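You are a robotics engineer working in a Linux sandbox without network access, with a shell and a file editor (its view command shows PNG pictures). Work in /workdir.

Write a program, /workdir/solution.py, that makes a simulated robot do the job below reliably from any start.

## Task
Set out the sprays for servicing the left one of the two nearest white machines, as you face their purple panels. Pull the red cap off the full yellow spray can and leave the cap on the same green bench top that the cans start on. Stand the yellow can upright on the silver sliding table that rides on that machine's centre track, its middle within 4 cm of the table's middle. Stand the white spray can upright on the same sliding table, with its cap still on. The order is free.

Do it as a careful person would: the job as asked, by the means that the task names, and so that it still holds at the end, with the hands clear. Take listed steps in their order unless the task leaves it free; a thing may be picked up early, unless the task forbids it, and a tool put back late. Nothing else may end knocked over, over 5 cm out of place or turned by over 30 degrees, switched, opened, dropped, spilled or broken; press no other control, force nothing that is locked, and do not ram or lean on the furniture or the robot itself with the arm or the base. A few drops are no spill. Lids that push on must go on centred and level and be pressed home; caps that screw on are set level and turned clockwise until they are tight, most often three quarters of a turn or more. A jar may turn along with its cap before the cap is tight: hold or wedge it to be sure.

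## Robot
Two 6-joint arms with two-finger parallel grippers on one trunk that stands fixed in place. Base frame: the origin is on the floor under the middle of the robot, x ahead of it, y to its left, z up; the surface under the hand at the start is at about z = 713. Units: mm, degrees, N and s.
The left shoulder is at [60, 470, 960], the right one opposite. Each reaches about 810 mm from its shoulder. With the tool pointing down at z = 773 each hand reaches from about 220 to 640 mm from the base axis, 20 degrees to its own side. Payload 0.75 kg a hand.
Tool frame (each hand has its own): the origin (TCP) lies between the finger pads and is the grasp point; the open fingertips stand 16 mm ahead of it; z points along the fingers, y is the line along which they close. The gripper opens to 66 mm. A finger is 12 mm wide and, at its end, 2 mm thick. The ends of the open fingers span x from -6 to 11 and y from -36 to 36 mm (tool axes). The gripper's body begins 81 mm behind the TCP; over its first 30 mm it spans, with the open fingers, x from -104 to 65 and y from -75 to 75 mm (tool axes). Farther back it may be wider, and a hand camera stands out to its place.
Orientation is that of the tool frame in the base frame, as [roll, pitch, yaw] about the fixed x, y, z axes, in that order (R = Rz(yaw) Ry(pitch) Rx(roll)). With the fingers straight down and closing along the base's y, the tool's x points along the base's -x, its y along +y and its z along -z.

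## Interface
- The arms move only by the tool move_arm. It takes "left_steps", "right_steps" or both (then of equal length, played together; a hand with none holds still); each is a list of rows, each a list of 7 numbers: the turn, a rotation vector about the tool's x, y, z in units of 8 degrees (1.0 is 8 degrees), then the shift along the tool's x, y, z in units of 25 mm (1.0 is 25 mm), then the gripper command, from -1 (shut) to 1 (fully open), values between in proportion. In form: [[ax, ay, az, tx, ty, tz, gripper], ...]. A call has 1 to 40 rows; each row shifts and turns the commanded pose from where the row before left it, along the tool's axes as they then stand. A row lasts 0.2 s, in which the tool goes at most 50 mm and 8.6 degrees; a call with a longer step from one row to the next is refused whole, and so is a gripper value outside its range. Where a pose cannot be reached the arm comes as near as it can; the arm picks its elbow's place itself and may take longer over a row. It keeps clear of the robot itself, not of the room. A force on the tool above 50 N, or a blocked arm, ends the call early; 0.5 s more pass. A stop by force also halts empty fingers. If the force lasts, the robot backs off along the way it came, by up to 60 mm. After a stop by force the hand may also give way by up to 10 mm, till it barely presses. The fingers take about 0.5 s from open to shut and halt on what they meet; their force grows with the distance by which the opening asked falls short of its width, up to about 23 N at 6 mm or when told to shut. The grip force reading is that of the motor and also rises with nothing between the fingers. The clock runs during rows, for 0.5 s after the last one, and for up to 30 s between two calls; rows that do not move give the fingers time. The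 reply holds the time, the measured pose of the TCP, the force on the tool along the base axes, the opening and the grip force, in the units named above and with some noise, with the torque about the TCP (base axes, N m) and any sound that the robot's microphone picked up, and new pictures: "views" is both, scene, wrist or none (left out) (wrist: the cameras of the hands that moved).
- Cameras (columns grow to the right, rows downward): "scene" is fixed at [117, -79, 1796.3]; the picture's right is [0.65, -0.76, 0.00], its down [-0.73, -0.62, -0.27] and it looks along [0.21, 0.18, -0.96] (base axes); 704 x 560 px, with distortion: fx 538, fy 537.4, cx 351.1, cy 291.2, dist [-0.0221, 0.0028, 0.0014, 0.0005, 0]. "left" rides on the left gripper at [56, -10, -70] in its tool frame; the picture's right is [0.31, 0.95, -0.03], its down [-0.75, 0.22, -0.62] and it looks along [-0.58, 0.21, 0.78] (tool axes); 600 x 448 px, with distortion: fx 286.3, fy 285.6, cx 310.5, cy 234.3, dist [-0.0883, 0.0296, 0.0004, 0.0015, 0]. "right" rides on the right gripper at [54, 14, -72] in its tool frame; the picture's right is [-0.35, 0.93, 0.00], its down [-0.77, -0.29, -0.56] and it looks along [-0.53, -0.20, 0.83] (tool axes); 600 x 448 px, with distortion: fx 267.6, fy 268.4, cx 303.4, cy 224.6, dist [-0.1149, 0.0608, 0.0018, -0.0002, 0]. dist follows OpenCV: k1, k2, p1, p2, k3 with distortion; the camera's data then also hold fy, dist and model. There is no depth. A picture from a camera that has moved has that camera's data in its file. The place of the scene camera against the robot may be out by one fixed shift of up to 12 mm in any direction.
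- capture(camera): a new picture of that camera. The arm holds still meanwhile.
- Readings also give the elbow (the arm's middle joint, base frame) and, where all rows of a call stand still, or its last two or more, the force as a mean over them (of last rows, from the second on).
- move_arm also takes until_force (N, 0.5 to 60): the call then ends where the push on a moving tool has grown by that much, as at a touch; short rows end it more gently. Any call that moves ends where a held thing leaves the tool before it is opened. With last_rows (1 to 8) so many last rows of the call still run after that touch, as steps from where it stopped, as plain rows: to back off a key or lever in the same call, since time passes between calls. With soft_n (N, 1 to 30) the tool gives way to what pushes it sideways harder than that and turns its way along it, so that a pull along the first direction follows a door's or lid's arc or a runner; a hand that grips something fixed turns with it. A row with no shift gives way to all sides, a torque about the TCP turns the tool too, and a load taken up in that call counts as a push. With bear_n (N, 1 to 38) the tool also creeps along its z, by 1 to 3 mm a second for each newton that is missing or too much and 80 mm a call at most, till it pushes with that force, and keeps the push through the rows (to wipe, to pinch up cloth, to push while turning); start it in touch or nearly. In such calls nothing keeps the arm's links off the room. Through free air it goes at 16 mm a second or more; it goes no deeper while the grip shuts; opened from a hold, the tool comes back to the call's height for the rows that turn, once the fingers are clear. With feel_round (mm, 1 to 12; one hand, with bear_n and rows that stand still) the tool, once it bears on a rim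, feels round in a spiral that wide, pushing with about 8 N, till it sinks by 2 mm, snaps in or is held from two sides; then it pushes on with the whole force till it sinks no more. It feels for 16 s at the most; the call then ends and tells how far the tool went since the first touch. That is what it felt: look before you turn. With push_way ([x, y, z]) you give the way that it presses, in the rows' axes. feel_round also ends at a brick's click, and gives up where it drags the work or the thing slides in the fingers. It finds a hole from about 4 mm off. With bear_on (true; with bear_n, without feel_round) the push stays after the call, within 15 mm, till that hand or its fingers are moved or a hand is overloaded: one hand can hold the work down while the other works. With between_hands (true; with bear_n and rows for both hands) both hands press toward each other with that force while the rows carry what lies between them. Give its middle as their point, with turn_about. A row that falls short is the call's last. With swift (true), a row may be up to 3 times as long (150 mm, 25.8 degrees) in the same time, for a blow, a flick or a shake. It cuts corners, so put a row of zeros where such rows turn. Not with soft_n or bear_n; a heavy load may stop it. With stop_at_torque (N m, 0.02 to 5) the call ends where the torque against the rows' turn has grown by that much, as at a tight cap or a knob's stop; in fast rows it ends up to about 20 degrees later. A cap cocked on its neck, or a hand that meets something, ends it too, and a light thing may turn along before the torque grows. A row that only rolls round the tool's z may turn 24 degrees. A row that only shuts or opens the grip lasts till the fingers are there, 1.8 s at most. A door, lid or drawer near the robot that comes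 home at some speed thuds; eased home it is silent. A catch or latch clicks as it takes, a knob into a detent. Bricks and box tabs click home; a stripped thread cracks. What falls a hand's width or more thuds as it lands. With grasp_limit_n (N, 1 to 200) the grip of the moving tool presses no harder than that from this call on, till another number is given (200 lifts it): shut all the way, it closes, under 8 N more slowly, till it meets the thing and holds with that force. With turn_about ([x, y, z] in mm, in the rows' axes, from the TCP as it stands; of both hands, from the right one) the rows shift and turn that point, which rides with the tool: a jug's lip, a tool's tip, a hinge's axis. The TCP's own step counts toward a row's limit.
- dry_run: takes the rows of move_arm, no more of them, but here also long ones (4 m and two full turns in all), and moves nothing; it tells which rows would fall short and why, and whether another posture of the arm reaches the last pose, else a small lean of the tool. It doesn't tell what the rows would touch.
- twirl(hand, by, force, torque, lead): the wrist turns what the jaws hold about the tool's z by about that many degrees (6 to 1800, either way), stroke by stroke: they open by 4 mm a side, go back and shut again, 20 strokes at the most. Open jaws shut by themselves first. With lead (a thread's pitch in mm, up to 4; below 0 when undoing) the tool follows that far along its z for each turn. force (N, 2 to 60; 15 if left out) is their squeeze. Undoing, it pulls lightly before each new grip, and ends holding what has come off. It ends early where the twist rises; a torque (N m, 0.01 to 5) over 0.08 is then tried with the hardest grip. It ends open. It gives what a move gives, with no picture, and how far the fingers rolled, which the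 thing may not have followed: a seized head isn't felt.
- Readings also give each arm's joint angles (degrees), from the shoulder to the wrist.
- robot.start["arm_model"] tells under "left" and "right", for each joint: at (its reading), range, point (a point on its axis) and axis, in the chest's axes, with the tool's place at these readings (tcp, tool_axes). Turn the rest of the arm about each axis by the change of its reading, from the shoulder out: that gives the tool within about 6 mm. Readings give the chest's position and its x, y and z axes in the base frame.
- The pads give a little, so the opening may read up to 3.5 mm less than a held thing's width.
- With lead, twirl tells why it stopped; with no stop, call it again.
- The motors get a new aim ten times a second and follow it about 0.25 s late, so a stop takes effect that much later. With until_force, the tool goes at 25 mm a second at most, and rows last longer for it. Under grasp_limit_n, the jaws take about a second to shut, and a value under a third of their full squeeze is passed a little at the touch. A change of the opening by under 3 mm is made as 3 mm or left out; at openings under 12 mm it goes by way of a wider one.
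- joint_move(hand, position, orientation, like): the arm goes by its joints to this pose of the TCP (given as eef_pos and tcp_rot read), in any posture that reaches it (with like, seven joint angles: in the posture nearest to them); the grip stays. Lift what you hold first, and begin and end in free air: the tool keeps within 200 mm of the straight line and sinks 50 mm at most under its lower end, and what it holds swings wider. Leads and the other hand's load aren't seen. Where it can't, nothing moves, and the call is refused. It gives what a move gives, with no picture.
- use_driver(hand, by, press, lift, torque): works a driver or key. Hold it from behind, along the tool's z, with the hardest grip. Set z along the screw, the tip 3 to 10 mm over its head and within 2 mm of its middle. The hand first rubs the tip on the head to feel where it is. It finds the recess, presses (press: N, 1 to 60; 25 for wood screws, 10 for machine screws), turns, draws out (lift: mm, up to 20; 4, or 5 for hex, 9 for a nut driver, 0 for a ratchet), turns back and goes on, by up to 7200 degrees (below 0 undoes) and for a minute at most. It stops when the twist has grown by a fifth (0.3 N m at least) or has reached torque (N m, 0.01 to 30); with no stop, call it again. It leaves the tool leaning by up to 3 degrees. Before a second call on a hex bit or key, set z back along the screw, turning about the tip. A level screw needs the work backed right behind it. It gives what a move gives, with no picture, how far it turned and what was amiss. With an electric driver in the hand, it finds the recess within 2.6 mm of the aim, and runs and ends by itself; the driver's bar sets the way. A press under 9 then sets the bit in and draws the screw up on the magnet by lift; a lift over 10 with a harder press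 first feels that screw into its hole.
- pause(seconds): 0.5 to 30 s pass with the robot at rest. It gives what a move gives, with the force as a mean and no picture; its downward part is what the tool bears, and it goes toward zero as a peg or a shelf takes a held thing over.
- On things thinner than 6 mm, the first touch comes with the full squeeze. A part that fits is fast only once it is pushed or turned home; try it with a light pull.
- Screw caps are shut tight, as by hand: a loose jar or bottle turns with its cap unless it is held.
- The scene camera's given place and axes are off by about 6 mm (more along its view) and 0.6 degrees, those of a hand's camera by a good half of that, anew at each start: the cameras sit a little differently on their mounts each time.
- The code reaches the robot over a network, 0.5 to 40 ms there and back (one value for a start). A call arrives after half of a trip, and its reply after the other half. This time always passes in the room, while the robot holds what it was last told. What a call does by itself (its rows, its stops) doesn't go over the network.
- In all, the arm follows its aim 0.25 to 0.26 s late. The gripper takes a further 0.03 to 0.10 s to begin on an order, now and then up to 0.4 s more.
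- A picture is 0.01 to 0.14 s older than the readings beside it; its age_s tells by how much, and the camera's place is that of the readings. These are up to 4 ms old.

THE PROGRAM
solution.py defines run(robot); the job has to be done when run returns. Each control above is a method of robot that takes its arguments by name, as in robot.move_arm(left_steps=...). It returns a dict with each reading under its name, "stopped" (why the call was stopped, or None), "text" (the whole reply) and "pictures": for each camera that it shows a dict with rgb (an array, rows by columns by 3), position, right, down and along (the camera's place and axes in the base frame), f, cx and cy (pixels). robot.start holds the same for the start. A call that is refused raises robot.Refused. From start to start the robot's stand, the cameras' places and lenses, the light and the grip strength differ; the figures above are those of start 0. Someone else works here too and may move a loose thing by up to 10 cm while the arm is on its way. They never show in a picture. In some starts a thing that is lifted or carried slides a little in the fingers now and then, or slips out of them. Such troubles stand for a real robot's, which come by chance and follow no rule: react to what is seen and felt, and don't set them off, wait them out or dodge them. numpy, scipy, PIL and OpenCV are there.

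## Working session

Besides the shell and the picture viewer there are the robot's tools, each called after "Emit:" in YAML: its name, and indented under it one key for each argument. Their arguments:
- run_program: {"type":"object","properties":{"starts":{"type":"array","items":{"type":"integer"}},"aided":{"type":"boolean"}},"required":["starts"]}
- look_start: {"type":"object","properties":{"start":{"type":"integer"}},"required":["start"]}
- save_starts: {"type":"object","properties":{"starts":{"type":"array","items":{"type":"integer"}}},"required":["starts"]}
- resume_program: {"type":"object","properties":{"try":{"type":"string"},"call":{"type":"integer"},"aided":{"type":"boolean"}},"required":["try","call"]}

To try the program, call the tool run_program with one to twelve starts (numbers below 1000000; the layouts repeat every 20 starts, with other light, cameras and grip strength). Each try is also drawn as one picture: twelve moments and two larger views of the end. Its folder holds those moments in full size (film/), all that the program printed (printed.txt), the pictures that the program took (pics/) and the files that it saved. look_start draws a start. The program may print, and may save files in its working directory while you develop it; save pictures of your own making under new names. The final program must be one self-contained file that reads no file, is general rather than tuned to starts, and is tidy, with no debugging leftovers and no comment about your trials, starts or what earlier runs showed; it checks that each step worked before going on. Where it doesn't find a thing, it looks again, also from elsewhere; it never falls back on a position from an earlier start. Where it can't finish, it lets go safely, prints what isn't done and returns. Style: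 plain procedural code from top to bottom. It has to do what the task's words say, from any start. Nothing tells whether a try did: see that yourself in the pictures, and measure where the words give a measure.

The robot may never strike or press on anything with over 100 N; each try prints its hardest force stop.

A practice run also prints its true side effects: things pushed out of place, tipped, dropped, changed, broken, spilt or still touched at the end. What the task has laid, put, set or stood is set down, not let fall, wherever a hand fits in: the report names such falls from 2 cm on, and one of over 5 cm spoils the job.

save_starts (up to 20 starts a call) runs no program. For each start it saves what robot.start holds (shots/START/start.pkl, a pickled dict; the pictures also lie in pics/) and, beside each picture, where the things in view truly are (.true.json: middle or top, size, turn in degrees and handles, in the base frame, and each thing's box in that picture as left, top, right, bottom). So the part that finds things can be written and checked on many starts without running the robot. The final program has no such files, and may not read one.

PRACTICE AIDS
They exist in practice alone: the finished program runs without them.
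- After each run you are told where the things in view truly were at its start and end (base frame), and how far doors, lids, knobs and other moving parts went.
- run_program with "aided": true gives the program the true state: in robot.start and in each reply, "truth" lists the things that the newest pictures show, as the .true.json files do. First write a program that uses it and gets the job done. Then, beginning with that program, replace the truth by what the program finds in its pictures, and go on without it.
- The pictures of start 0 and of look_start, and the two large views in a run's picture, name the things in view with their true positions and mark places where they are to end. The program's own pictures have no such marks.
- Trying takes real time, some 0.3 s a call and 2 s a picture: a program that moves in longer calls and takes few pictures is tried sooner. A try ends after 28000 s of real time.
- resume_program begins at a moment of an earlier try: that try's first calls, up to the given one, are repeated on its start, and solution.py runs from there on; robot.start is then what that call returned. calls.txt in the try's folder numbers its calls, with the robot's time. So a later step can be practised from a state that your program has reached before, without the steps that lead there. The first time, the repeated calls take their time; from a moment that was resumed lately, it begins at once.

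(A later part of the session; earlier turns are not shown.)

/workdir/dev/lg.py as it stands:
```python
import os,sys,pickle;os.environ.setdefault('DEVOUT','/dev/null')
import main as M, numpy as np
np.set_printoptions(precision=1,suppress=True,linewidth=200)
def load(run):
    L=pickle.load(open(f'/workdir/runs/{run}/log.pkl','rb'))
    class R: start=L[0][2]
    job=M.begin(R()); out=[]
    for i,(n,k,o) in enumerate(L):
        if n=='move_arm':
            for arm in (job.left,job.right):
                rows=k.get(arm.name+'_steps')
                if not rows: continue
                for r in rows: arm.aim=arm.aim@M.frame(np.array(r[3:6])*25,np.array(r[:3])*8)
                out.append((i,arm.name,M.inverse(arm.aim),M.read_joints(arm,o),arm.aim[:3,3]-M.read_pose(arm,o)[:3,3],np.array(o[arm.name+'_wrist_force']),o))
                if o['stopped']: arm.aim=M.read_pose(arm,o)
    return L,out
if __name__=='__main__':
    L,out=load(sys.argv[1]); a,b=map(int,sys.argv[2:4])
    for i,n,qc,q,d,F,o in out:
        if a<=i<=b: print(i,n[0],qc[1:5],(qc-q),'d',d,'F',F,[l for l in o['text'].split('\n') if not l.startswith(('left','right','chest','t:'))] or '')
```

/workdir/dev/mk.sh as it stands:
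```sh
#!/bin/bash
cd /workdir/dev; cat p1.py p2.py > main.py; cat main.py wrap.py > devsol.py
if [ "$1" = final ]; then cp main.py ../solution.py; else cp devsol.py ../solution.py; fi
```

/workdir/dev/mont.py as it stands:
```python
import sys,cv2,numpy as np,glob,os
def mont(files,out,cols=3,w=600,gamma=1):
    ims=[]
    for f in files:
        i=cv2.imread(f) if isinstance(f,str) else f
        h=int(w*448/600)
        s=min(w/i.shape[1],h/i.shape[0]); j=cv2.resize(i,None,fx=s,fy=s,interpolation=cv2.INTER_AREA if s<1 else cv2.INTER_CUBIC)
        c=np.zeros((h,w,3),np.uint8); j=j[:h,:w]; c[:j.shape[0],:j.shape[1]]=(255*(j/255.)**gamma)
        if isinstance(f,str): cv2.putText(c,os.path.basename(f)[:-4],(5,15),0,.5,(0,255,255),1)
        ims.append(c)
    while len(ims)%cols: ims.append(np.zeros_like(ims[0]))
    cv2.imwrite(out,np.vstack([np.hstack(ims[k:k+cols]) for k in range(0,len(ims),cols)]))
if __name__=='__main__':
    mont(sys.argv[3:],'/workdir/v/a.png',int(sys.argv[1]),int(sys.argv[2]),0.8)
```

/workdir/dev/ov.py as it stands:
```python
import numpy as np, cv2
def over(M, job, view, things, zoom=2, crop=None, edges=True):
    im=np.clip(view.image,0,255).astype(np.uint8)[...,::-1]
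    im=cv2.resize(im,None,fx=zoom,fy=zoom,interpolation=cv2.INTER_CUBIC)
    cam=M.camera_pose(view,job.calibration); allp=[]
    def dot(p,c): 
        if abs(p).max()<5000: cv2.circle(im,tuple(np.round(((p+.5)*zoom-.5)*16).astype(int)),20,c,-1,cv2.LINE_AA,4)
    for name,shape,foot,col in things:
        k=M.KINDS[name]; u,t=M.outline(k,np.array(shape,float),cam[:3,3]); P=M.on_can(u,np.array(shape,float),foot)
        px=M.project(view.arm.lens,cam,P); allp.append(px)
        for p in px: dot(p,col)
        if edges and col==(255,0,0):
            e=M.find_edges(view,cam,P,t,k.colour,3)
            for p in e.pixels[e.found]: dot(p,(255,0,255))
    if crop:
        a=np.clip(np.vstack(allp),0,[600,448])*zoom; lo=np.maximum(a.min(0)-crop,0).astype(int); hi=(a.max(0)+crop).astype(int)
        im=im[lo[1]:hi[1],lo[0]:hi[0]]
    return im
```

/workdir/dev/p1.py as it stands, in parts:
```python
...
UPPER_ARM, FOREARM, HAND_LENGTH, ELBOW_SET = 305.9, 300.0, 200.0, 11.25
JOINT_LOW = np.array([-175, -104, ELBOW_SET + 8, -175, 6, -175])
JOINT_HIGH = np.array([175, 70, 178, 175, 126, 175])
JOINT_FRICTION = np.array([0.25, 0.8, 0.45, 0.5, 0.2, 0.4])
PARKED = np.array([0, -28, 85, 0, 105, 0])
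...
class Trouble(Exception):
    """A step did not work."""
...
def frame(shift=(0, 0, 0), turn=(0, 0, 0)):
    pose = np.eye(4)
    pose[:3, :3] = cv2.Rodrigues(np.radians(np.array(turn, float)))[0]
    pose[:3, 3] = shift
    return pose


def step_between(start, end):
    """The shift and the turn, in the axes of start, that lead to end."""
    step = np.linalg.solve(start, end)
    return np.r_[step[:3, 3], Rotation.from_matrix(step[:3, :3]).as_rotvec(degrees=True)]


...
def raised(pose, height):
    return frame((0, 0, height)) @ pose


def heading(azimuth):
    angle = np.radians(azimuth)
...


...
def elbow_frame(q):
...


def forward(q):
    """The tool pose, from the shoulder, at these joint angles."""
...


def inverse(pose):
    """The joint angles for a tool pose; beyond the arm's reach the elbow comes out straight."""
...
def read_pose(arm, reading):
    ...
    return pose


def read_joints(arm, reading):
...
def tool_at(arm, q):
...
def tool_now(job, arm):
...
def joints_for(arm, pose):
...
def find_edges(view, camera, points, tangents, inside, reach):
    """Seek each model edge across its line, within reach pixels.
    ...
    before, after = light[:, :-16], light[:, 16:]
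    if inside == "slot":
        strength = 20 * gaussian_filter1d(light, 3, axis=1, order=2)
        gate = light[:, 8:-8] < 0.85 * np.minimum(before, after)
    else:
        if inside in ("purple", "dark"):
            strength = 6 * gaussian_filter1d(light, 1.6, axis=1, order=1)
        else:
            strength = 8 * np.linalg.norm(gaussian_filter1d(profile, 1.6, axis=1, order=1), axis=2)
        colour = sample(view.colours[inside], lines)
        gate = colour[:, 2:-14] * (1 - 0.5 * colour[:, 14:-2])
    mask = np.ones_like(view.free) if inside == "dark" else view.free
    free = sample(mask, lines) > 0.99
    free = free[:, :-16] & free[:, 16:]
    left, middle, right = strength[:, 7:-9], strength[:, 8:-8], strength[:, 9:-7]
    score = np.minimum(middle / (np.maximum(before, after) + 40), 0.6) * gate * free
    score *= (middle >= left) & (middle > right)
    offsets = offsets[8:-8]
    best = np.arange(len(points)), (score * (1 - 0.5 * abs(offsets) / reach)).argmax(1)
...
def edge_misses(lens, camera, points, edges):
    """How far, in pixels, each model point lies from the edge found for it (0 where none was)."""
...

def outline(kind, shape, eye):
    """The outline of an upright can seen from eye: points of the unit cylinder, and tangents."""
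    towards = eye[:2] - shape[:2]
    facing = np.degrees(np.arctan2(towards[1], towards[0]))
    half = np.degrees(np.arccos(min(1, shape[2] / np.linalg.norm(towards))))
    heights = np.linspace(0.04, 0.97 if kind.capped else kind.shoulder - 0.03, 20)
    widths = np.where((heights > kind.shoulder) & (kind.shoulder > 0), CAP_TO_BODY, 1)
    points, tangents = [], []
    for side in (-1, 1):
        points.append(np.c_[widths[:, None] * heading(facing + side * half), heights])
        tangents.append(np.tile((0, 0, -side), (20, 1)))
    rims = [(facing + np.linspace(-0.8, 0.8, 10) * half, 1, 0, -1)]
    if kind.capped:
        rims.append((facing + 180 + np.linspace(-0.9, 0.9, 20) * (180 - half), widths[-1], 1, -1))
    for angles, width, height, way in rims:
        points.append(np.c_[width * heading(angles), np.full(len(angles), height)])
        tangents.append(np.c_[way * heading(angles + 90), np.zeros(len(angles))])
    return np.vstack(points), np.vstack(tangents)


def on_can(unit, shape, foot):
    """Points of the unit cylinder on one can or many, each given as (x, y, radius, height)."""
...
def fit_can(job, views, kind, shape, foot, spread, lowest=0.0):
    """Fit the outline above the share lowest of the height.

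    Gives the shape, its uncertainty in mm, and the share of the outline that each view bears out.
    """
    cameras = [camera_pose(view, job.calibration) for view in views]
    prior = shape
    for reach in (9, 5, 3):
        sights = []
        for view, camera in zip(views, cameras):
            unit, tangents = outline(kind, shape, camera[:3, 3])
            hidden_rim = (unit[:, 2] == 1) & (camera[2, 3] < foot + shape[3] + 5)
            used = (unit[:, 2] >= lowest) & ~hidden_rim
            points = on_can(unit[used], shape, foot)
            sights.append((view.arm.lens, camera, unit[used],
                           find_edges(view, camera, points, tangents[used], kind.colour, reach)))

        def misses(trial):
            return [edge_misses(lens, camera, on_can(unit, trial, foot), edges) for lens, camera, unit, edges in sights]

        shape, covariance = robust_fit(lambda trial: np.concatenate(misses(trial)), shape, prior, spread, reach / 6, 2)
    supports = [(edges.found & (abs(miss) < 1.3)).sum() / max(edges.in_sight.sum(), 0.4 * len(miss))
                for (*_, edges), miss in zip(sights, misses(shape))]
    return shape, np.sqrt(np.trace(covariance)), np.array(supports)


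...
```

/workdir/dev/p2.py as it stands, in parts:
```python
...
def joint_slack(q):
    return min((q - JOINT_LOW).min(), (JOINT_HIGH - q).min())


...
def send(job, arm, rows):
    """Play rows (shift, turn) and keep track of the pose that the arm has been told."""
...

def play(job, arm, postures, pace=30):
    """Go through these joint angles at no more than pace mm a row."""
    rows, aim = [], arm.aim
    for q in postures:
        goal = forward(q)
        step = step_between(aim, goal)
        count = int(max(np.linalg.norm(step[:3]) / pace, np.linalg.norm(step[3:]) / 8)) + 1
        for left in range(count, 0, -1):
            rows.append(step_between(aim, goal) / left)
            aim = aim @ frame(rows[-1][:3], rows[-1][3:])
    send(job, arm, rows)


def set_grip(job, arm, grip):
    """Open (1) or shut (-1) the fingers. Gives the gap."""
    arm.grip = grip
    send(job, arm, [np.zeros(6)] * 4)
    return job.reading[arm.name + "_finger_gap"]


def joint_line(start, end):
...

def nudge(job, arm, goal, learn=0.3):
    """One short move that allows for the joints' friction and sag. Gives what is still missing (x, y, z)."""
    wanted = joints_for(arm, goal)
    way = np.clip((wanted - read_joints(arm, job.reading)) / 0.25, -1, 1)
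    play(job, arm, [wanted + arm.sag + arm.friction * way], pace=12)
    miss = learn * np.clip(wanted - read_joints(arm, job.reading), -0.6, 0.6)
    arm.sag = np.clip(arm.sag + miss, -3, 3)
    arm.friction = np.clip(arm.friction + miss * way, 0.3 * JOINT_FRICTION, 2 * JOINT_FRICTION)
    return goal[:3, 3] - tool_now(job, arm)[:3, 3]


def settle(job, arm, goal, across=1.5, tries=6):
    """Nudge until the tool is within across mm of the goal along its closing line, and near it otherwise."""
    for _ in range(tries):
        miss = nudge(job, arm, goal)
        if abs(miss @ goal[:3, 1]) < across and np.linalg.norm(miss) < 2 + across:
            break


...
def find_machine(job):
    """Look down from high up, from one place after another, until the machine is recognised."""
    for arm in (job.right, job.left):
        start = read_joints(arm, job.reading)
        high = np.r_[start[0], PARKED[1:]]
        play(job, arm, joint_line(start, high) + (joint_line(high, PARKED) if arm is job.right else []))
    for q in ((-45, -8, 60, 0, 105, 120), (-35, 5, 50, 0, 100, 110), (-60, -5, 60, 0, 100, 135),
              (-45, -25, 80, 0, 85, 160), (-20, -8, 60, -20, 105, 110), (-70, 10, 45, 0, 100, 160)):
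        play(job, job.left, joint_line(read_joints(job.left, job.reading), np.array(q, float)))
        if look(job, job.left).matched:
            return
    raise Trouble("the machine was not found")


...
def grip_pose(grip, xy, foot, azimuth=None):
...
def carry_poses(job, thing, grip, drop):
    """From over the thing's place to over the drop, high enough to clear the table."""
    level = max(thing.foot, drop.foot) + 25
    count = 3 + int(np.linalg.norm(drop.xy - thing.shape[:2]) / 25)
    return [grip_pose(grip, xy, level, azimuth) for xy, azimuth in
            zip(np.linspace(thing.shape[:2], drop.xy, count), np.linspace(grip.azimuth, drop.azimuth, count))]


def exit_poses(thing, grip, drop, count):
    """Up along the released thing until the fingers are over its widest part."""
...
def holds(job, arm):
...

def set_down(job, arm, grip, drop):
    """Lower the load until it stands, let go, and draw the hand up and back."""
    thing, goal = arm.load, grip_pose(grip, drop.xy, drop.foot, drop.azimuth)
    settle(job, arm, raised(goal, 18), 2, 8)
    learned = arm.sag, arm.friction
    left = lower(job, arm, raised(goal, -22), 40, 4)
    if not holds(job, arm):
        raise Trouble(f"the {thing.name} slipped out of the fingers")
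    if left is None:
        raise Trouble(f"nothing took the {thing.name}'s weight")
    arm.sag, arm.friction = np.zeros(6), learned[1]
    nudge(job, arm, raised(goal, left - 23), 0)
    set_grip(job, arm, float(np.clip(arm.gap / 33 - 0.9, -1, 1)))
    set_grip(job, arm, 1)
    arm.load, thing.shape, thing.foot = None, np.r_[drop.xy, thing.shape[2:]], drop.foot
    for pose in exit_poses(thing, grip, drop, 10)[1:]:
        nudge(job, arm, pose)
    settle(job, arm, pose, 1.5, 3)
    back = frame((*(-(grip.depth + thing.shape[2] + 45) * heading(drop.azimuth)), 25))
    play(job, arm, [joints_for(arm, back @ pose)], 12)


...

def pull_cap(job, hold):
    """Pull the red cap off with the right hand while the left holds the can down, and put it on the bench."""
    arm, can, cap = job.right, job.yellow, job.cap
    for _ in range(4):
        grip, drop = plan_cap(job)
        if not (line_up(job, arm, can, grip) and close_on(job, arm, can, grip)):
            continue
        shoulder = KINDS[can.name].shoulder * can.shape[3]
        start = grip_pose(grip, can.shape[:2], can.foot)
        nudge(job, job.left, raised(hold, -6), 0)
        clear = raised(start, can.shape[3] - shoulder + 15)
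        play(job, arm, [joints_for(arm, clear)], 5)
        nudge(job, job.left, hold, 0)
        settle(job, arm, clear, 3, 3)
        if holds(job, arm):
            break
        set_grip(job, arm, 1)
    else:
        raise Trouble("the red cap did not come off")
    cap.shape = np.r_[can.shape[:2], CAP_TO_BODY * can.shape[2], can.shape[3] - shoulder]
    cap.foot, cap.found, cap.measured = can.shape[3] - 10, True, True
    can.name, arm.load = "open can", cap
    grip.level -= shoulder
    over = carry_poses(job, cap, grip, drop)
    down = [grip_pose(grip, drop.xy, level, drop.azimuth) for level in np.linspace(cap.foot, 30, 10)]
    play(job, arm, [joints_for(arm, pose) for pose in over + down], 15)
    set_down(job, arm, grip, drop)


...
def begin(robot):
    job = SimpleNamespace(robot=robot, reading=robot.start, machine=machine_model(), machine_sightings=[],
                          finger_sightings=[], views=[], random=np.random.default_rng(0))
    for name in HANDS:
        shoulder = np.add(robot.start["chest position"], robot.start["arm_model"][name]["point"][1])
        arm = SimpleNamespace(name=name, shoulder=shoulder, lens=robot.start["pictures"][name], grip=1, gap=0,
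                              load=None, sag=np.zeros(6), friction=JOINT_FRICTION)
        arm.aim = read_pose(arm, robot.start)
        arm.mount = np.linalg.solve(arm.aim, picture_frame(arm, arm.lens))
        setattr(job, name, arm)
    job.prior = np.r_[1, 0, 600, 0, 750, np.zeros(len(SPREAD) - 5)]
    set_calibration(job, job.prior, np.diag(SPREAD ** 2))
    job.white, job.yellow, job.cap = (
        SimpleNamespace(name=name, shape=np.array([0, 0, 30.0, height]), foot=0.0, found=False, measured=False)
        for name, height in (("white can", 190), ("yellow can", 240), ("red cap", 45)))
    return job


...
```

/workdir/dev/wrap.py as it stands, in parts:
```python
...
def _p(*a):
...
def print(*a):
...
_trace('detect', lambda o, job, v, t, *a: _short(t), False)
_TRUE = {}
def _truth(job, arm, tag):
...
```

View /workdir/v/a.png

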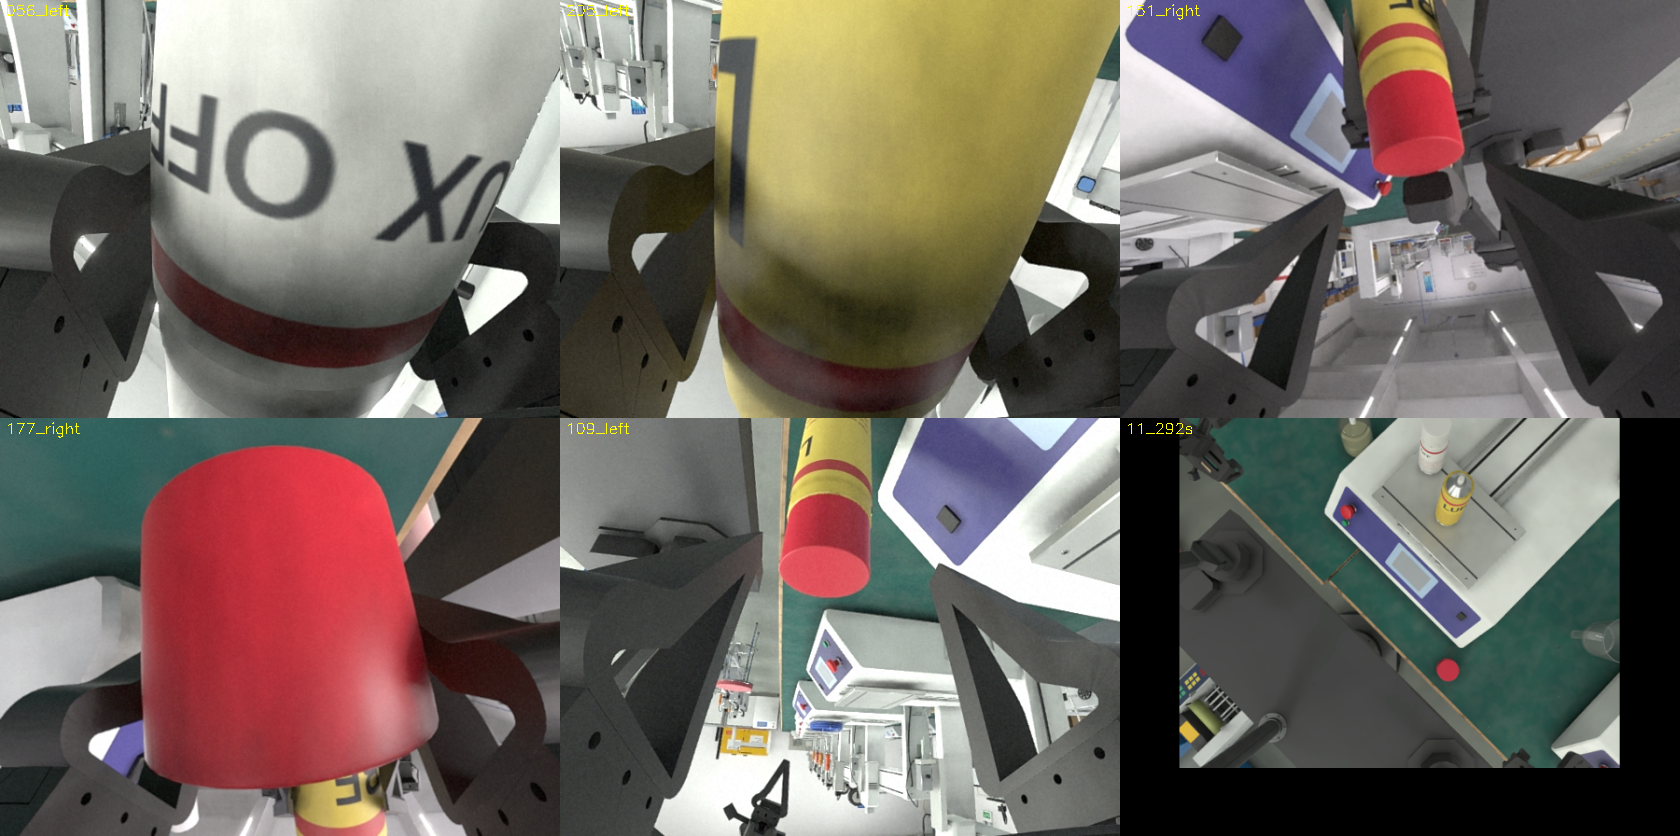

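```bash
cd /workdir/dev && python3 - <<'E'
s=open('p1.py').read()
s=s.replace('''        else:
            strength = 8 * np.linalg.norm(gaussian_filter1d(profile, 1.6, axis=1, order=1), axis=2)
''','''        else:
            brightest = profile.max(1, keepdims=True) + 1
            linear = brightest * (profile / brightest) ** 2.2
            strength = 6 * np.linalg.norm(gaussian_filter1d(linear, 1.6, axis=1, order=1), axis=2)
''')
s=s.replace('''    heights = np.linspace(0.04, 0.97 if kind.capped else kind.shoulder - 0.03, 20)''','''    heights = np.linspace(0.04, 0.97 if kind.capped else kind.shoulder - 0.03, 36)''')
s=s.replace("np.tile((0, 0, -side), (20, 1))","np.tile((0, 0, -side), (len(heights), 1))")
s=s.replace('''def outline(kind, shape, eye):
    """The outline of an upright can seen from eye: points of the unit cylinder, and tangents."""''','''def outline(kind, shape, eye):
    """The outline of an upright can seen from eye (z over its foot): points of the unit cylinder, and tangents."""''')
s=s.replace('''    rims = [(facing + np.linspace(-0.8, 0.8, 10) * half, 1, 0, -1)]
    if kind.capped:
        rims.append((facing + 180 + np.linspace(-0.9, 0.9, 20) * (180 - half), widths[-1], 1, -1))
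''','''    near, far = facing + np.linspace(-0.8, 0.8, 10) * half, facing + 180 + np.linspace(-0.9, 0.9, 24) * (180 - half)
    rims = [(near, 1, 0.015, -1)]
    if kind.capped:
        rims.append((far, widths[-1], 1, -1) if eye[2] > shape[3] else (near, widths[-1], 1, 1))
''')
s=s.replace('''            unit, tangents = outline(kind, shape, camera[:3, 3])
            hidden_rim = (unit[:, 2] == 1) & (camera[2, 3] < foot + shape[3] + 5)
            used = (unit[:, 2] >= lowest) & ~hidden_rim
            points = on_can(unit[used], shape, foot)
            sights.append((view.arm.lens, camera, unit[used],
                           find_edges(view, camera, points, tangents[used], kind.colour, reach)))

        def misses(trial):
            return [edge_misses(lens, camera, on_can(unit, trial, foot), edges) for lens, camera, unit, edges in sights]
''','''            unit, tangents = outline(kind, shape, camera[:3, 3] - (0, 0, foot))
            used = unit[:, 2] >= lowest
            points = on_can(unit[used], shape, foot)
            zoom = max(1, 0.8 * view.arm.lens["f"] / np.linalg.norm(points - camera[:3, 3], axis=1).min())
            edges = find_edges(view, camera, points, tangents[used], kind.colour, round(reach * min(zoom, 3)))
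            sights.append((view.arm.lens, camera, unit[used], zoom, edges))

        def misses(trial):
            return [edge_misses(lens, camera, on_can(unit, trial, foot), edges) / zoom
                    for lens, camera, unit, zoom, edges in sights]
''')
s=s.replace("JOINT_FRICTION = np.array([0.25, 0.8, 0.45, 0.5, 0.2, 0.4])","JOINT_FRICTION = np.array([0.2, 0.45, 0.3, 0.5, 0.2, 0.4])")
open('p1.py','w').write(s)

s=open('p2.py').read()
s=s.replace("    return min((q - JOINT_LOW).min(), (JOINT_HIGH - q).min())","    return min(((q - JOINT_LOW) / (1, 1, 2.5, 1, 1, 1)).min(), (JOINT_HIGH - q).min())")
i,j=s.index('def play('),s.index('def set_grip')
s=s[:i]+'''def lead(arm, q, way):
    """How far the command must lie beyond q for the joints to get there against their sag and friction."""
    tool = forward(q)
    elbow, wrist, tcp = np.array([elbow_frame(q)[:2, 3], tool[:2, 3] - HAND_LENGTH * tool[:2, 2], tool[:2, 3]]) @ heading(q[0])
    burden = np.array([0, 0.35 * elbow + 0.45 * wrist + (0.2 + arm.weight) * tcp,
                       0.45 * (wrist - elbow) + (0.2 + arm.weight) * (tcp - elbow), 0, 0, 0])
    return arm.sag - 0.003 * burden + way * arm.friction * (JOINT_FRICTION + 0.002 * abs(burden))


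def aim_at(job, arm, postures, pace):
    """Tell the arm these joint angles in turn, at no more than pace mm a row."""
    rows, aim = [], arm.aim
    for q in postures:
        goal = forward(q)
        step = step_between(aim, goal)
        count = int(max(np.linalg.norm(step[:3]) / pace, np.linalg.norm(step[3:]) / 8)) + 1
        for left in range(count, 0, -1):
            rows.append(step_between(aim, goal) / left)
            aim = aim @ frame(rows[-1][:3], rows[-1][3:])
    send(job, arm, rows)


def play(job, arm, postures, pace=30):
    """Go through these joint angles. Gives the way in which each joint last went."""
    ways = np.clip(np.diff([read_joints(arm, job.reading), *postures], axis=0) / 0.25, -1, 1)
    aim_at(job, arm, [q + lead(arm, q, way) for q, way in zip(postures, ways)], pace)
    return ways[-1]


'''+s[j:]
i,j=s.index('def nudge('),s.index('def settle')
s=s[:i]+'''def nudge(job, arm, goal, learn=0.25):
    """One short move, from which the sag and friction are learnt. Gives what is still missing (x, y, z)."""
    wanted = joints_for(arm, goal)
    way = play(job, arm, [wanted], pace=15)
    miss = learn * np.clip(wanted - read_joints(arm, job.reading), -0.6, 0.6)
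    arm.sag = np.clip(arm.sag + miss, -1.2, 1.2)
    arm.friction = np.clip(arm.friction + miss * way, 0.4, 1.7)
    return goal[:3, 3] - tool_now(job, arm)[:3, 3]


'''+s[j:]
s=s.replace('''        start = read_joints(arm, job.reading)
        high = np.r_[start[0], PARKED[1:]]
        play(job, arm, joint_line(start, high) + (joint_line(high, PARKED) if arm is job.right else []))
''','''        arm.aim = forward(np.r_[read_joints(arm, job.reading)[0], PARKED[1:]])
        job.reading = job.robot.joint_move(
            hand=arm.name, position=(arm.shoulder + arm.aim[:3, 3]).tolist(),
            orientation=Rotation.from_matrix(arm.aim[:3, :3]).as_euler("xyz", degrees=True).tolist())
    play(job, job.right, joint_line(read_joints(job.right, job.reading), PARKED))
''')
i,j=s.index('def set_down('),s.index('def pull_cap')
s=s[:i]+'''def landing(arm, goal, height):
    """Joint angles about height over the goal, from which the shoulder only has to sink to get there."""
    q = joints_for(arm, goal)
    x, y, z = forward(q)[:3, 3]
    if z < 0:
        return joints_for(arm, raised(goal, height))
    return q - (0, np.degrees(height / np.hypot(x, y)), 0, 0, 0, 0)


def set_down(job, arm, grip, drop):
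    """Lower the load until it stands, let go, and draw the hand up and back."""
    thing, goal = arm.load, grip_pose(grip, drop.xy, drop.foot, drop.azimuth)
    ahead, heights = inverse(arm.aim) - landing(arm, goal, HOVER), [np.inf, np.inf]
    arm.weight = 0
    for height in np.arange(HOVER - 5, -80, -5):
        told = landing(arm, goal, height) + ahead
        aim_at(job, arm, [told], 6)
        if not holds(job, arm):
            raise Trouble(f"the {thing.name} slipped out of the fingers")
        q = read_joints(arm, job.reading)
        heights.append(tool_at(arm, q)[2, 3] - goal[2, 3])
        pressing = (told - q - lead(arm, q, 1))[1]
        dev(heights[-1], pressing, job.reading[arm.name + "_wrist_force"])
        if heights[-3] - heights[-1] < 3 and pressing > (0.3 if heights[-1] < 4 else 1.3):
            break
    else:
        raise Trouble(f"nothing took the {thing.name}'s weight")
    play(job, arm, [q - (0, 0.05, 0, 0, 0, 0)], 15)
    set_grip(job, arm, float(np.clip(arm.gap / 33 - 0.9, -1, 1)))
    set_grip(job, arm, 1)
    drop.xy = drop.xy + (tool_now(job, arm) - goal)[:2, 3]
    arm.load, thing.shape, thing.foot = None, np.r_[drop.xy, thing.shape[2:]], drop.foot
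    for pose in exit_poses(thing, grip, drop, 10)[1:]:
        nudge(job, arm, pose)
    if tool_now(job, arm)[2, 3] < pose[2, 3] - 5:
        nudge(job, arm, raised(pose, 5))
    back = frame((*(-(grip.depth + thing.shape[2] + 45) / 4 * heading(drop.azimuth)), 7))
    play(job, arm, [joints_for(arm, np.linalg.matrix_power(back, k) @ pose) for k in range(1, 5)], 15)


def carry(job, arm, grip, drop, poses):
    """Take the load through these poses to just over the drop."""
    goal = grip_pose(grip, drop.xy, drop.foot, drop.azimuth)
    play(job, arm, [joints_for(arm, pose) for pose in poses] + [landing(arm, goal, HOVER)], 15)
    if not holds(job, arm):
        raise Trouble(f"the {arm.load.name} slipped out of the fingers")


def move_to_table(job, grip, drop):
    arm, can = job.left, job.left.load
    arm.weight = CAN_WEIGHT
    start = grip_pose(grip, can.shape[:2], can.foot)
    over = carry_poses(job, can, grip, drop)
    lift = [raised(start, height) for height in np.linspace(0, over[0][2, 3] - start[2, 3], 12)[1:-1]]
    carry(job, arm, grip, drop, lift + over)
    set_down(job, arm, grip, drop)


'''+s[j:]
s=s.replace('''    level = max(thing.foot, drop.foot) + 25
    count = 3 + int(np.linalg.norm(drop.xy - thing.shape[:2]) / 25)
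    return [grip_pose(grip, xy, level, azimuth) for xy, azimuth in
            zip(np.linspace(thing.shape[:2], drop.xy, count), np.linspace(grip.azimuth, drop.azimuth, count))]''','''    level = max(thing.foot, drop.foot) + HOVER + 8
    count = 3 + int(np.linalg.norm(drop.xy - thing.shape[:2]) / 25)
    return [grip_pose(grip, xy, level, azimuth) for xy, azimuth in
            zip(np.linspace(thing.shape[:2], drop.xy, count), np.linspace(grip.azimuth, drop.azimuth, count))][:-1]''')
s=s.replace('''np.linspace(cap.foot, 30, 10)]
    play(job, arm, [joints_for(arm, pose) for pose in over + down], 15)
''','''np.linspace(cap.foot, HOVER + 15, 10)]
    carry(job, arm, grip, drop, over + down)
''')
s=s.replace("cap.foot, cap.found, cap.measured = can.shape[3] - 10","cap.foot, cap.found, cap.measured = can.shape[3] - 20")
s=s.replace("load=None, sag=np.zeros(6), friction=JOINT_FRICTION)","load=None, weight=0, sag=np.zeros(6), friction=np.ones(6))")
s="HOVER, CAN_WEIGHT = 30, 0.16\ndef dev(*a): pass\n"+s
open('p2.py','w').write(s)
s=open('wrap.py').read()
s=s.replace("_TRUE = {}","def dev(*a): _p(len(_LOG) - 1, 'dev', *map(_short, a))\n_TRUE = {}")
open('wrap.py','w').write(s)
s=open('lg.py').read()
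s=s.replace("        if n=='move_arm':","""        if n=='joint_move':
            arm=getattr(job,k['hand']); arm.aim=M.read_pose(arm,{arm.name+'_eef_pos':k['position'],arm.name+'_tcp_rot':k['orientation']})
        if n=='move_arm':""")
open('lg.py','w').write(s)
s=open('ov.py').read()
s=s.replace("cam[:3,3]); P","cam[:3,3]-(0,0,foot)); P")
open('ov.py','w').write(s)
E
./mk.sh; cat > sm.py <<'E'
# compact summary of runs
import sys,glob,re
for d in sorted(glob.glob(f'/workdir/runs/{sys.argv[1]}_*'),key=lambda x:int(x.split('start')[1])):
    print('==',d.split('/')[-1])
    for l in open(d+'/out.txt'):
        if re.search(sys.argv[2] if len(sys.argv)>2 else 'STOP|SOUND|TROUBLE|PRINT|Error|-> False',l): print('  ',re.sub(r' +',' ',re.sub(r' \[\d+\.\ds\]','',l.rstrip()))[:170])
E
```

```text
(no output)
```

Emit:
run_program:
  starts: [1,2,3,5,6,9]
  aided: true

```text
start 1: the program ran to its end; ended at 253 s after 172 calls; force stops 0; side effects: none; picture: runs/010_start1/film.png
truly, at the start (base frame, mm): lubricant can middle [331.0, -59.0, 912.0], turned -94.0 degrees; first finished robot table middle [662.0, 116.0, 996.0], slid to 0.0 (shut 0.0, open 305.0); flux cleaner can middle [351.0, 116.0, 887.0], turned 172.0 degrees; second finished robot emergency stop middle [396.0, -659.0, 943.0], slid to 0.0 (shut 0.0, open 8.0); first finished robot emergency stop middle [497.0, 345.0, 943.0], slid to 0.0 (shut 0.0, open 8.0); second finished robot start button middle [372.0, -657.0, 881.0], slid to -0.0 (shut 0.0, open 4.0); first finished robot start button middle [473.0, 347.0, 881.0], slid to -0.0 (shut 0.0, open 4.0); can cap middle [351.0, 116.0, 965.0], turned 172.0 degrees; can cap middle [331.0, -59.0, 1016.0], turned -94.0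 degrees
truly, at the end (base frame, mm): lubricant can middle [647.0, 129.0, 1123.0], turned -20.0 degrees; first finished robot table middle [662.0, 116.0, 996.0], slid to 0.0 (shut 0.0, open 305.0); flux cleaner can middle [688.0, 255.0, 1097.0], turned -127.0 degrees; second finished robot emergency stop middle [396.0, -659.0, 943.0], slid to 0.0 (shut 0.0, open 8.0); first finished robot emergency stop middle [497.0, 345.0, 943.0], slid to 0.0 (shut 0.0, open 8.0); second finished robot start button middle [372.0, -657.0, 881.0], slid to -0.0 (shut 0.0, open 4.0); first finished robot start button middle [473.0, 347.0, 881.0], slid to -0.0 (shut 0.0, open 4.0)
truly, parts that move: first finished robot table slides from 0 (shut) to 305 (open) mm: 0 at the start, 0 to 0 on the way, 0 at the end; second finished robot emergency stop slides from 0 (shut) to 8 (open) mm: 0 at the start, 0 to 0 on the way, 0 at the end; first finished robot emergency stop slides from 0 (shut) to 8 (open) mm: 0 at the start, 0 to 0 on the way, 0 at the end; second finished robot start button slides from 0 (shut) to 4 (open) mm: -0 at the start, -0 to -0 on the way, -0 at the end; first finished robot start button slides from 0 (shut) to 4 (open) mm: -0 at the start, -0 to -0 on the way, -0 at the end; first finished robot tool slide slides from 0 (shut) to 74 (open) mm: 0 at the start, 0 to 0 on the way, 0 at the end

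start 2: the program ran to its end; ended at 178 s after 113 calls; force stops 0; side effects: oil spray is still touched; oil spray cap is still touched; picture: runs/010_start2/film.png
truly, at the start (base frame, mm): lubricant can middle [322.0, -96.0, 830.0], turned -62.0 degrees; first finished robot table middle [596.0, 89.0, 905.0], slid to 0.0 (shut 0.0, open 276.0); flux cleaner can middle [334.0, 52.0, 807.0], turned -168.0 degrees; can cap middle [322.0, -96.0, 923.0], turned -62.0 degrees; can cap middle [334.0, 52.0, 877.0], turned -168.0 degrees; first finished robot emergency stop middle [421.0, 277.0, 857.0], slid to 0.0 (shut 0.0, open 8.0); first finished robot start button middle [399.0, 276.0, 802.0], slid to -0.0 (shut 0.0, open 4.0)
truly, at the end (base frame, mm): lubricant can middle [323.0, -96.0, 830.0], turned -62.0 degrees; first finished robot table middle [596.0, 89.0, 905.0], slid to 0.0 (shut 0.0, open 276.0); flux cleaner can middle [576.0, -34.0, 997.0], turned -150.0 degrees; can cap middle [323.0, -96.0, 923.0], turned -62.0 degrees; can cap middle [576.0, -34.0, 1068.0], turned -150.0 degrees; first finished robot emergency stop middle [421.0, 277.0, 857.0], slid to 0.0 (shut 0.0, open 8.0)
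truly, parts that move: first finished robot table slides from 0 (shut) to 276 (open) mm: 0 at the start, 0 to 0 on the way, 0 at the end; first finished robot emergency stop slides from 0 (shut) to 8 (open) mm: 0 at the start, 0 to 0 on the way, 0 at the end; first finished robot start button slides from 0 (shut) to 4 (open) mm: -0 at the start, -0 to -0 on the way, -0 at the end; second finished robot emergency stop slides from 0 (shut) to 8 (open) mm: 0 at the start, 0 to 0 on the way, 0 at the end; first finished robot tool slide slides from 0 (shut) to 67 (open) mm: 0 at the start, 0 to 0 on the way, 0 at the end
^^^^^^^^^^^^^^^^^^^^^^^^^^^^^
  File "solution.py", line 633, in send
    raise Trouble(f"the {arm.name} arm was stopped: {job.reading['stopped']}")
<run_path>.Trouble: the right arm was stopped: stopped in row 3 (right hand): the held thing left the tool; the commanded pose is now the measured one

start 3: the program ran to its end; ended at 229 s after 162 calls; force stops 0; side effects: oil spray is still touched; picture: runs/010_start3/film.png
truly, at the start (base frame, mm): lubricant can middle [394.0, -96.0, 897.0], turned -73.0 degrees; first finished robot table middle [677.0, 119.0, 977.0], slid to 0.0 (shut 0.0, open 301.0); flux cleaner can middle [386.0, 80.0, 872.0], turned 166.0 degrees; can cap middle [386.0, 80.0, 951.0], turned 166.0 degrees; can cap middle [394.0, -96.0, 1002.0], turned -73.0 degrees; second finished robot emergency stop middle [523.0, -674.0, 925.0], slid to 0.0 (shut 0.0, open 8.0); first finished robot emergency stop middle [484.0, 320.0, 925.0], slid to 0.0 (shut 0.0, open 8.0); second finished robot start button middle [499.0, -676.0, 864.0], slid to -0.0 (shut 0.0, open 4.0); first finished robot start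 button middle [461.0, 319.0, 864.0], slid to -0.0 (shut 0.0, open 4.0)
truly, at the end (base frame, mm): lubricant can middle [394.0, -92.0, 899.0], turned -73.0 degrees; first finished robot table middle [677.0, 119.0, 977.0], slid to 0.0 (shut 0.0, open 301.0); flux cleaner can middle [683.0, 253.0, 1079.0], turned -147.0 degrees; can cap middle [406.0, -227.0, 802.0], turned -74.0 degrees; second finished robot emergency stop middle [523.0, -674.0, 925.0], slid to 0.0 (shut 0.0, open 8.0); first finished robot start button middle [461.0, 319.0, 864.0], slid to -0.0 (shut 0.0, open 4.0); first finished robot emergency stop middle [484.0, 320.0, 925.0], slid to 0.0 (shut 0.0, open 8.0)
truly, parts that move: first finished robot table slides from 0 (shut) to 301 (open) mm: 0 at the start, 0 to 0 on the way, 0 at the end; second finished robot emergency stop slides from 0 (shut) to 8 (open) mm: 0 at the start, 0 to 0 on the way, 0 at the end; first finished robot emergency stop slides from 0 (shut) to 8 (open) mm: 0 at the start, 0 to 0 on the way, 0 at the end; second finished robot start button slides from 0 (shut) to 4 (open) mm: -0 at the start, -0 to -0 on the way, -0 at the end; first finished robot start button slides from 0 (shut) to 4 (open) mm: -0 at the start, -0 to -0 on the way, -0 at the end
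job, arm, rows)
    ~~~~^^^^^^^^^^^^^^^^
  File "solution.py", line 633, in send
    raise Trouble(f"the {arm.name} arm was stopped: {job.reading['stopped']}")
<run_path>.Trouble: the left arm was stopped: stopped in row 8 (left hand): the arm was blocked; the commanded pose is now the measured one

start 5: the program ran to its end; ended at 278 s after 194 calls; force stops 0; side effects: none; picture: runs/010_start5/film.png
truly, at the start (base frame, mm): lubricant can middle [323.0, -123.0, 922.0], turned -74.0 degrees; first finished robot table middle [637.0, 57.0, 998.0], slid to 0.0 (shut 0.0, open 310.0); flux cleaner can middle [345.0, 49.0, 894.0], turned -167.0 degrees; first finished robot emergency stop middle [462.0, 285.0, 944.0], slid to 0.0 (shut 0.0, open 9.0); second finished robot emergency stop middle [390.0, -740.0, 944.0], slid to 0.0 (shut 0.0, open 9.0); first finished robot start button middle [437.0, 286.0, 881.0], slid to -0.0 (shut 0.0, open 4.0); can cap middle [323.0, -123.0, 1035.0], turned -74.0 degrees; second finished robot start button middle [366.0, -739.0, 881.0], slid to -0.0 (shut 0.0, open 4.0)
truly, at the end (base frame, mm): lubricant can middle [621.0, 70.0, 1136.0], turned -7.0 degrees; first finished robot table middle [637.0, 57.0, 998.0], slid to 0.0 (shut 0.0, open 310.0); flux cleaner can middle [629.0, 199.0, 1108.0], turned -124.0 degrees; first finished robot emergency stop middle [462.0, 285.0, 944.0], slid to 0.0 (shut 0.0, open 9.0); second finished robot emergency stop middle [390.0, -740.0, 944.0], slid to 0.0 (shut 0.0, open 9.0); first finished robot start button middle [437.0, 286.0, 881.0], slid to -0.0 (shut 0.0, open 4.0); second finished robot start button middle [366.0, -739.0, 881.0], slid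 to -0.0 (shut 0.0, open 4.0); can cap middle [629.0, 199.0, 1194.0], turned -124.0 degrees
truly, parts that move: first finished robot table slides from 0 (shut) to 310 (open) mm: 0 at the start, 0 to 0 on the way, 0 at the end; first finished robot emergency stop slides from 0 (shut) to 9 (open) mm: 0 at the start, 0 to 0 on the way, 0 at the end; second finished robot emergency stop slides from 0 (shut) to 9 (open) mm: 0 at the start, 0 to 0 on the way, 0 at the end; first finished robot start button slides from 0 (shut) to 4 (open) mm: -0 at the start, -0 to -0 on the way, -0 at the end; second finished robot start button slides from 0 (shut) to 4 (open) mm: -0 at the start, -0 to -0 on the way, -0 at the end

start 6: the program ran to its end; ended at 21 s after 15 calls; force stops 0; side effects: none; picture: runs/010_start6/film.png
truly, at the start (base frame, mm): lubricant can middle [420.0, 37.0, 889.0], turned -94.0 degrees; first finished robot table middle [734.0, 199.0, 969.0], slid to 0.0 (shut 0.0, open 300.0); flux cleaner can middle [445.0, 207.0, 864.0], turned 172.0 degrees; can cap middle [445.0, 207.0, 942.0], turned 172.0 degrees; second finished robot emergency stop middle [463.0, -561.0, 917.0], slid to 0.0 (shut 0.0, open 8.0); can cap middle [420.0, 37.0, 993.0], turned -94.0 degrees; second finished robot start button middle [440.0, -558.0, 857.0], slid to -0.0 (shut 0.0, open 4.0)
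truly, at the end (base frame, mm): lubricant can middle [420.0, 37.0, 889.0], turned -94.0 degrees; first finished robot table middle [734.0, 199.0, 969.0], slid to 0.0 (shut 0.0, open 300.0); flux cleaner can middle [445.0, 207.0, 864.0], turned 172.0 degrees; can cap middle [420.0, 37.0, 993.0], turned -94.0 degrees; second finished robot emergency stop middle [463.0, -561.0, 917.0], slid to 0.0 (shut 0.0, open 8.0); can cap middle [445.0, 207.0, 942.0], turned 172.0 degrees; second finished robot start button middle [440.0, -558.0, 857.0], slid to -0.0 (shut 0.0, open 4.0)
truly, parts that move: first finished robot table slides from 0 (shut) to 300 (open) mm: 0 at the start, 0 to 0 on the way, 0 at the end; second finished robot emergency stop slides from 0 (shut) to 8 (open) mm: 0 at the start, 0 to 0 on the way, 0 at the end; second finished robot start button slides from 0 (shut) to 4 (open) mm: -0 at the start, -0 to -0 on the way, -0 at the end; first finished robot emergency stop slides from 0 (shut) to 8 (open) mm: 0 at the start, 0 to 0 on the way, 0 at the end
", line 1215, in run
    try: _run(_Rec(robot))
         ~~~~^^^^^^^^^^^^^
  File "solution.py", line 1123, in run
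    find_machine(job)
    ~~~~~~~~~~~~^^^^^
  File "solution.py", line 764, in find_machine
    raise Trouble("the machine was not found")
<run_path>.Trouble: the machine was not found

start 9: the program ran to its end; ended at 167 s after 107 calls; force stops 0; side effects: oil spray is still touched; oil spray cap is still touched; picture: runs/010_start9/film.png
truly, at the start (base frame, mm): lubricant can middle [290.0, -76.0, 790.0], turned -49.0 degrees; first finished robot table middle [548.0, 131.0, 868.0], slid to 0.0 (shut 0.0, open 269.0); flux cleaner can middle [294.0, 92.0, 768.0], turned -162.0 degrees; can cap middle [290.0, -76.0, 878.0], turned -49.0 degrees; can cap middle [294.0, 92.0, 835.0], turned -162.0 degrees; first finished robot emergency stop middle [368.0, 304.0, 821.0], slid to 0.0 (shut 0.0, open 7.0); first finished robot start button middle [347.0, 302.0, 766.0], slid to -0.0 (shut 0.0, open 4.0)
truly, at the end (base frame, mm): lubricant can middle [289.0, -76.0, 790.0], turned -49.0 degrees; first finished robot table middle [548.0, 131.0, 868.0], slid to 0.0 (shut 0.0, open 269.0); flux cleaner can middle [567.0, 10.0, 954.0], turned -149.0 degrees; can cap middle [290.0, -76.0, 878.0], turned -49.0 degrees
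truly, parts that move: first finished robot table slides from 0 (shut) to 269 (open) mm: 0 at the start, 0 to 0 on the way, 0 at the end; first finished robot emergency stop slides from 0 (shut) to 7 (open) mm: 0 at the start, 0 to 0 on the way, 0 at the end; first finished robot start button slides from 0 (shut) to 4 (open) mm: -0 at the start, -0 to -0 on the way, -0 at the end; second finished robot emergency stop slides from 0 (shut) to 7 (open) mm: 0 at the start, 0 to 0 on the way, 0 at the end; first finished robot tool slide slides from 0 (shut) to 65 (open) mm: 0 at the start, 0 to 0 on the way, 0 at the end
^^^^^^^^^^^^^^^^^^^^^^^^^^^^^
  File "solution.py", line 633, in send
    raise Trouble(f"the {arm.name} arm was stopped: {job.reading['stopped']}")
<run_path>.Trouble: the right arm was stopped: stopped in row 4 (right hand): the held thing left the tool; the commanded pose is now the measured one
```

```bash
cd /workdir/runs; f(){ sed 's/ \[0\.[0-9]s\]//; s/  */ /g' | cut -c1-150; }; for s in 2 9 3; do echo == $s; grep -B9 '^STOP' 010_start$s/out.txt | f; done; cd ../dev; python3 lg.py 010_start2 111 113;  python3 lg.py 010_start9 105 107; python3 lg.py 010_start3 162 162; grep -n "plan_ca" ../runs/010_start{2,9,3}/out.txt | f;  cd ..; python3 dev/mont.py 3 500 runs/010_start6/pics/0{0[1-9],1,2}*_left.png 2>&1 | tail -1; ls runs/010_start6/pics/*png
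```

```text
== 2
105 nudge -> [-0.7 0.2 0.8] q[ 43 7 109 54 43 -86] F[2.6, 0.5, 7.0] gap 66.1
106 nudge -> [-0.7 -0.1 1. ] q[ 43 8 110 55 42 -87] F[3.4, 0.4, 6.9] gap 66.1
107 nudge -> [0.2 0.6 1.5] q[ 43 9 111 57 41 -89] F[0.3, -0.7, 5.8] gap 66.1
108 nudge -> [-0.1 0.5 -0.2] q[ 43 10 112 58 40 -91] F[2.6, 0.0, 6.7] gap 66.1
109 nudge -> [-0.6 -0.2 -0. ] q[ 43 11 112 60 40 -93] F[2.8, 0.3, 6.2] gap 66.1
110 nudge -> [0. 0.4 0.1] q[ 43 12 113 62 38 -96] F[3.1, 0.2, 6.9] gap 66.1
111 nudge -> [-0.1 -0.1 0.5] q[ 43 13 114 64 38 -98] F[2.5, 1.1, 6.2] gap 66.1
111 lower -> None 
112 nudge -> [0.1 0.3 1.2] q[ 43 13 114 63 38 -98] F[4.1, 2.8, -2.4] gap 66.1
STOP 113 stopped in row 3 (right hand): the held thing left the tool; the commanded pose is now the measured one
== 9
99 nudge -> [ 0.4 -1.4 -0.2] q[ 47 12 112 63 41 -96] F[0.6, 1.4, 5.8] gap 65.9
100 nudge -> [ 1. -0.4 0.8] q[ 47 13 113 64 40 -97] F[0.5, 1.0, 7.1] gap 65.9
101 nudge -> [ 0.8 0.1 -0.2] q[ 47 14 114 66 40 -99] F[0.7, 1.4, 6.1] gap 65.9
102 nudge -> [0.4 0.4 0.3] q[ 47 15 114 67 39 -102] F[0.8, 0.9, 5.9] gap 65.9
103 nudge -> [-0.2 0.7 0.8] q[ 47 16 115 70 38 -104] F[1.1, 0.9, 7.1] gap 65.9
104 nudge -> [-0.9 0.6 0.7] q[ 47 17 115 71 38 -106] F[1.5, -0.1, 6.1] gap 65.9
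105 nudge -> [0.4 0. 1.1] q[ 47 19 115 74 38 -110] F[1.5, 0.8, 6.4] gap 65.9
105 lower -> None 
106 nudge -> [-0.8 0.9 1.5] q[ 47 19 115 72 37 -108] F[0.4, -0.6, -6.4] gap 65.9
STOP 107 stopped in row 4 (right hand): the held thing left the tool; the commanded pose is now the measured one
== 3
154 nudge -> [ 0.2 -0.7 -0.3] q[ 20 28 113 66 50 -129] F[9.7, 4.9, -10.7] gap 66.0
155 nudge -> [-0.6 0.9 -0.3] q[ 20 28 113 66 50 -128] F[13.8, 4.7, -9.2] gap 66.0
156 nudge -> [-0. -0.3 0.3] q[ 20 27 113 65 50 -127] F[5.9, 1.1, -9.5] gap 66.0
157 nudge -> [0.9 0.1 0.7] q[ 20 26 113 64 51 -126] F[-0.9, 0.3, -8.9] gap 66.0
158 nudge -> [-0.2 -0.4 -0.2] q[ 20 25 113 64 51 -125] F[3.8, 1.5, -9.6] gap 66.0
159 nudge -> [ 0.9 -0.4 0.3] q[ 20 24 113 63 51 -124] F[-2.4, 0.8, -10.1] gap 66.0
160 set_down -> None 
160 pull_cap -> None 
161 travel ( right [ 0 -28 85 0 105 0]) -> None q[ -1 -28 86 1 105 -1] F[2.8, 0.3, -0.5] gap 66.0
STOP 162 stopped in row 8 (left hand): the arm was blocked; the commanded pose is now the measured one
111 r [ 12.6 113.8  64.   37.7] [ 0.  -0.   0.   0.5 -0.  -0.3] d [-0.3  0.8  0.8] F [2.5 1.1 6.2] 
112 r [ 11.3 113.2  63.3  37.9] [ 0.1 -1.5 -0.6 -0.1  0.   0.4] d [ 2.   2.8 14.9] F [ 4.1  2.8 -2.4] 
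113 r [ 11.3 113.2  63.3  37.9] [ 0.  -1.4 -0.6 -0.1  0.2  0.3] d [ 2.   2.6 14.7] F [-0.3  0.8 -0.9] ['stopped in row 3 (right hand): the held thing left the tool; the commanded pose is now the measured one']
105 r [ 18.4 115.5  74.6  37.2] [ 0.  -0.2  0.1  0.4 -0.4 -0.3] d [0.8 0.1 0.8] F [1.5 0.8 6.4] 
106 r [ 16.6 114.6  73.2  37.2] [ 0.1 -1.9 -0.4  0.8 -0.2 -0.8] d [ 3.5  4.6 18.4] F [ 0.4 -0.6 -6.4] 
107 r [ 16.6 114.6  73.2  37.2] [ 0.  -1.9 -0.4  0.8 -0.2 -0.8] d [ 3.9  4.4 18.2] F [-3.1 -1.1 -0.9] ['stopped in row 4 (right hand): the held thing left the tool; the commanded pose is now the measured one']
162 l [ 25.3  58.  -32.4  21. ] [ 10.  -19.9 -15.6  68.4 -15.3 -81. ] d [151.6 123.4 275.4] F [ 4.3 -4.   0. ] ['stops so far: 1', 'stopped in row 8 (left hand): the arm was blocked; the commanded pose is now the measured one']
../runs/010_start2/out.txt:21:16 plan_can -> ({level=110.35 depth=15.00 azimuth=-80.00 pitch=13 part=body} {xy=[ -30.4 -123.7] foot=193.84 azimuth=-62
../runs/010_start2/out.txt:90:76 plan_can -> ({level=135.97 depth=15.00 azimuth=-90.00 pitch=13 part=body} {xy=[-0.4 0. ] foot=194.20 azimuth=-53.10 e
../runs/010_start2/out.txt:123:99 plan_cap -> ({level=217.39 depth=24.56 azimuth=90.00 pitch=44 part=cap} {xy=[-271. -303.3] foot=0.00 azimuth=90 exit
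../runs/010_start9/out.txt:21:15 plan_can -> ({level=102.19 depth=15.00 azimuth=-90.00 pitch=23 part=body} {xy=[ -0.6 -119.2] foot=189.31 azimuth=-73.
../runs/010_start9/out.txt:85:70 plan_can -> ({level=124.35 depth=15.00 azimuth=-95.00 pitch=13 part=body} {xy=[-0.6 0. ] foot=189.19 azimuth=-70.50 e
../runs/010_start9/out.txt:118:93 plan_cap -> ({level=205.85 depth=21.49 azimuth=90.00 pitch=44 part=cap} {xy=[-264.5 -311. ] foot=0.00 azimuth=90 exi
../runs/010_start3/out.txt:21:15 plan_can -> ({level=125.63 depth=27.00 azimuth=-85.00 pitch=13 part=body} {xy=[ 15.2 131.6] foot=210.21 azimuth=-37.8
../runs/010_start3/out.txt:95:80 plan_can -> ({level=155.75 depth=27.00 azimuth=-90.00 pitch=13 part=body} {xy=[-17.2 10.9] foot=210.57 azimuth=-23.08
../runs/010_start3/out.txt:138:113 plan_cap -> ({level=242.81 depth=31.33 azimuth=90.00 pitch=44 part=cap} {xy=[-294.3 -329.4] foot=0.00 azimuth=90 ex
AttributeError: 'NoneType' object has no attribute 'shape'
runs/010_start6/pics/000_left.png
runs/010_start6/pics/000_right.png
runs/010_start6/pics/000_scene.png
runs/010_start6/pics/006_left.png
runs/010_start6/pics/008_left.png
runs/010_start6/pics/010_left.png
runs/010_start6/pics/013_left.png
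runs/010_start6/pics/015_left.png
runs/010_start6/pics/018_left.png
```

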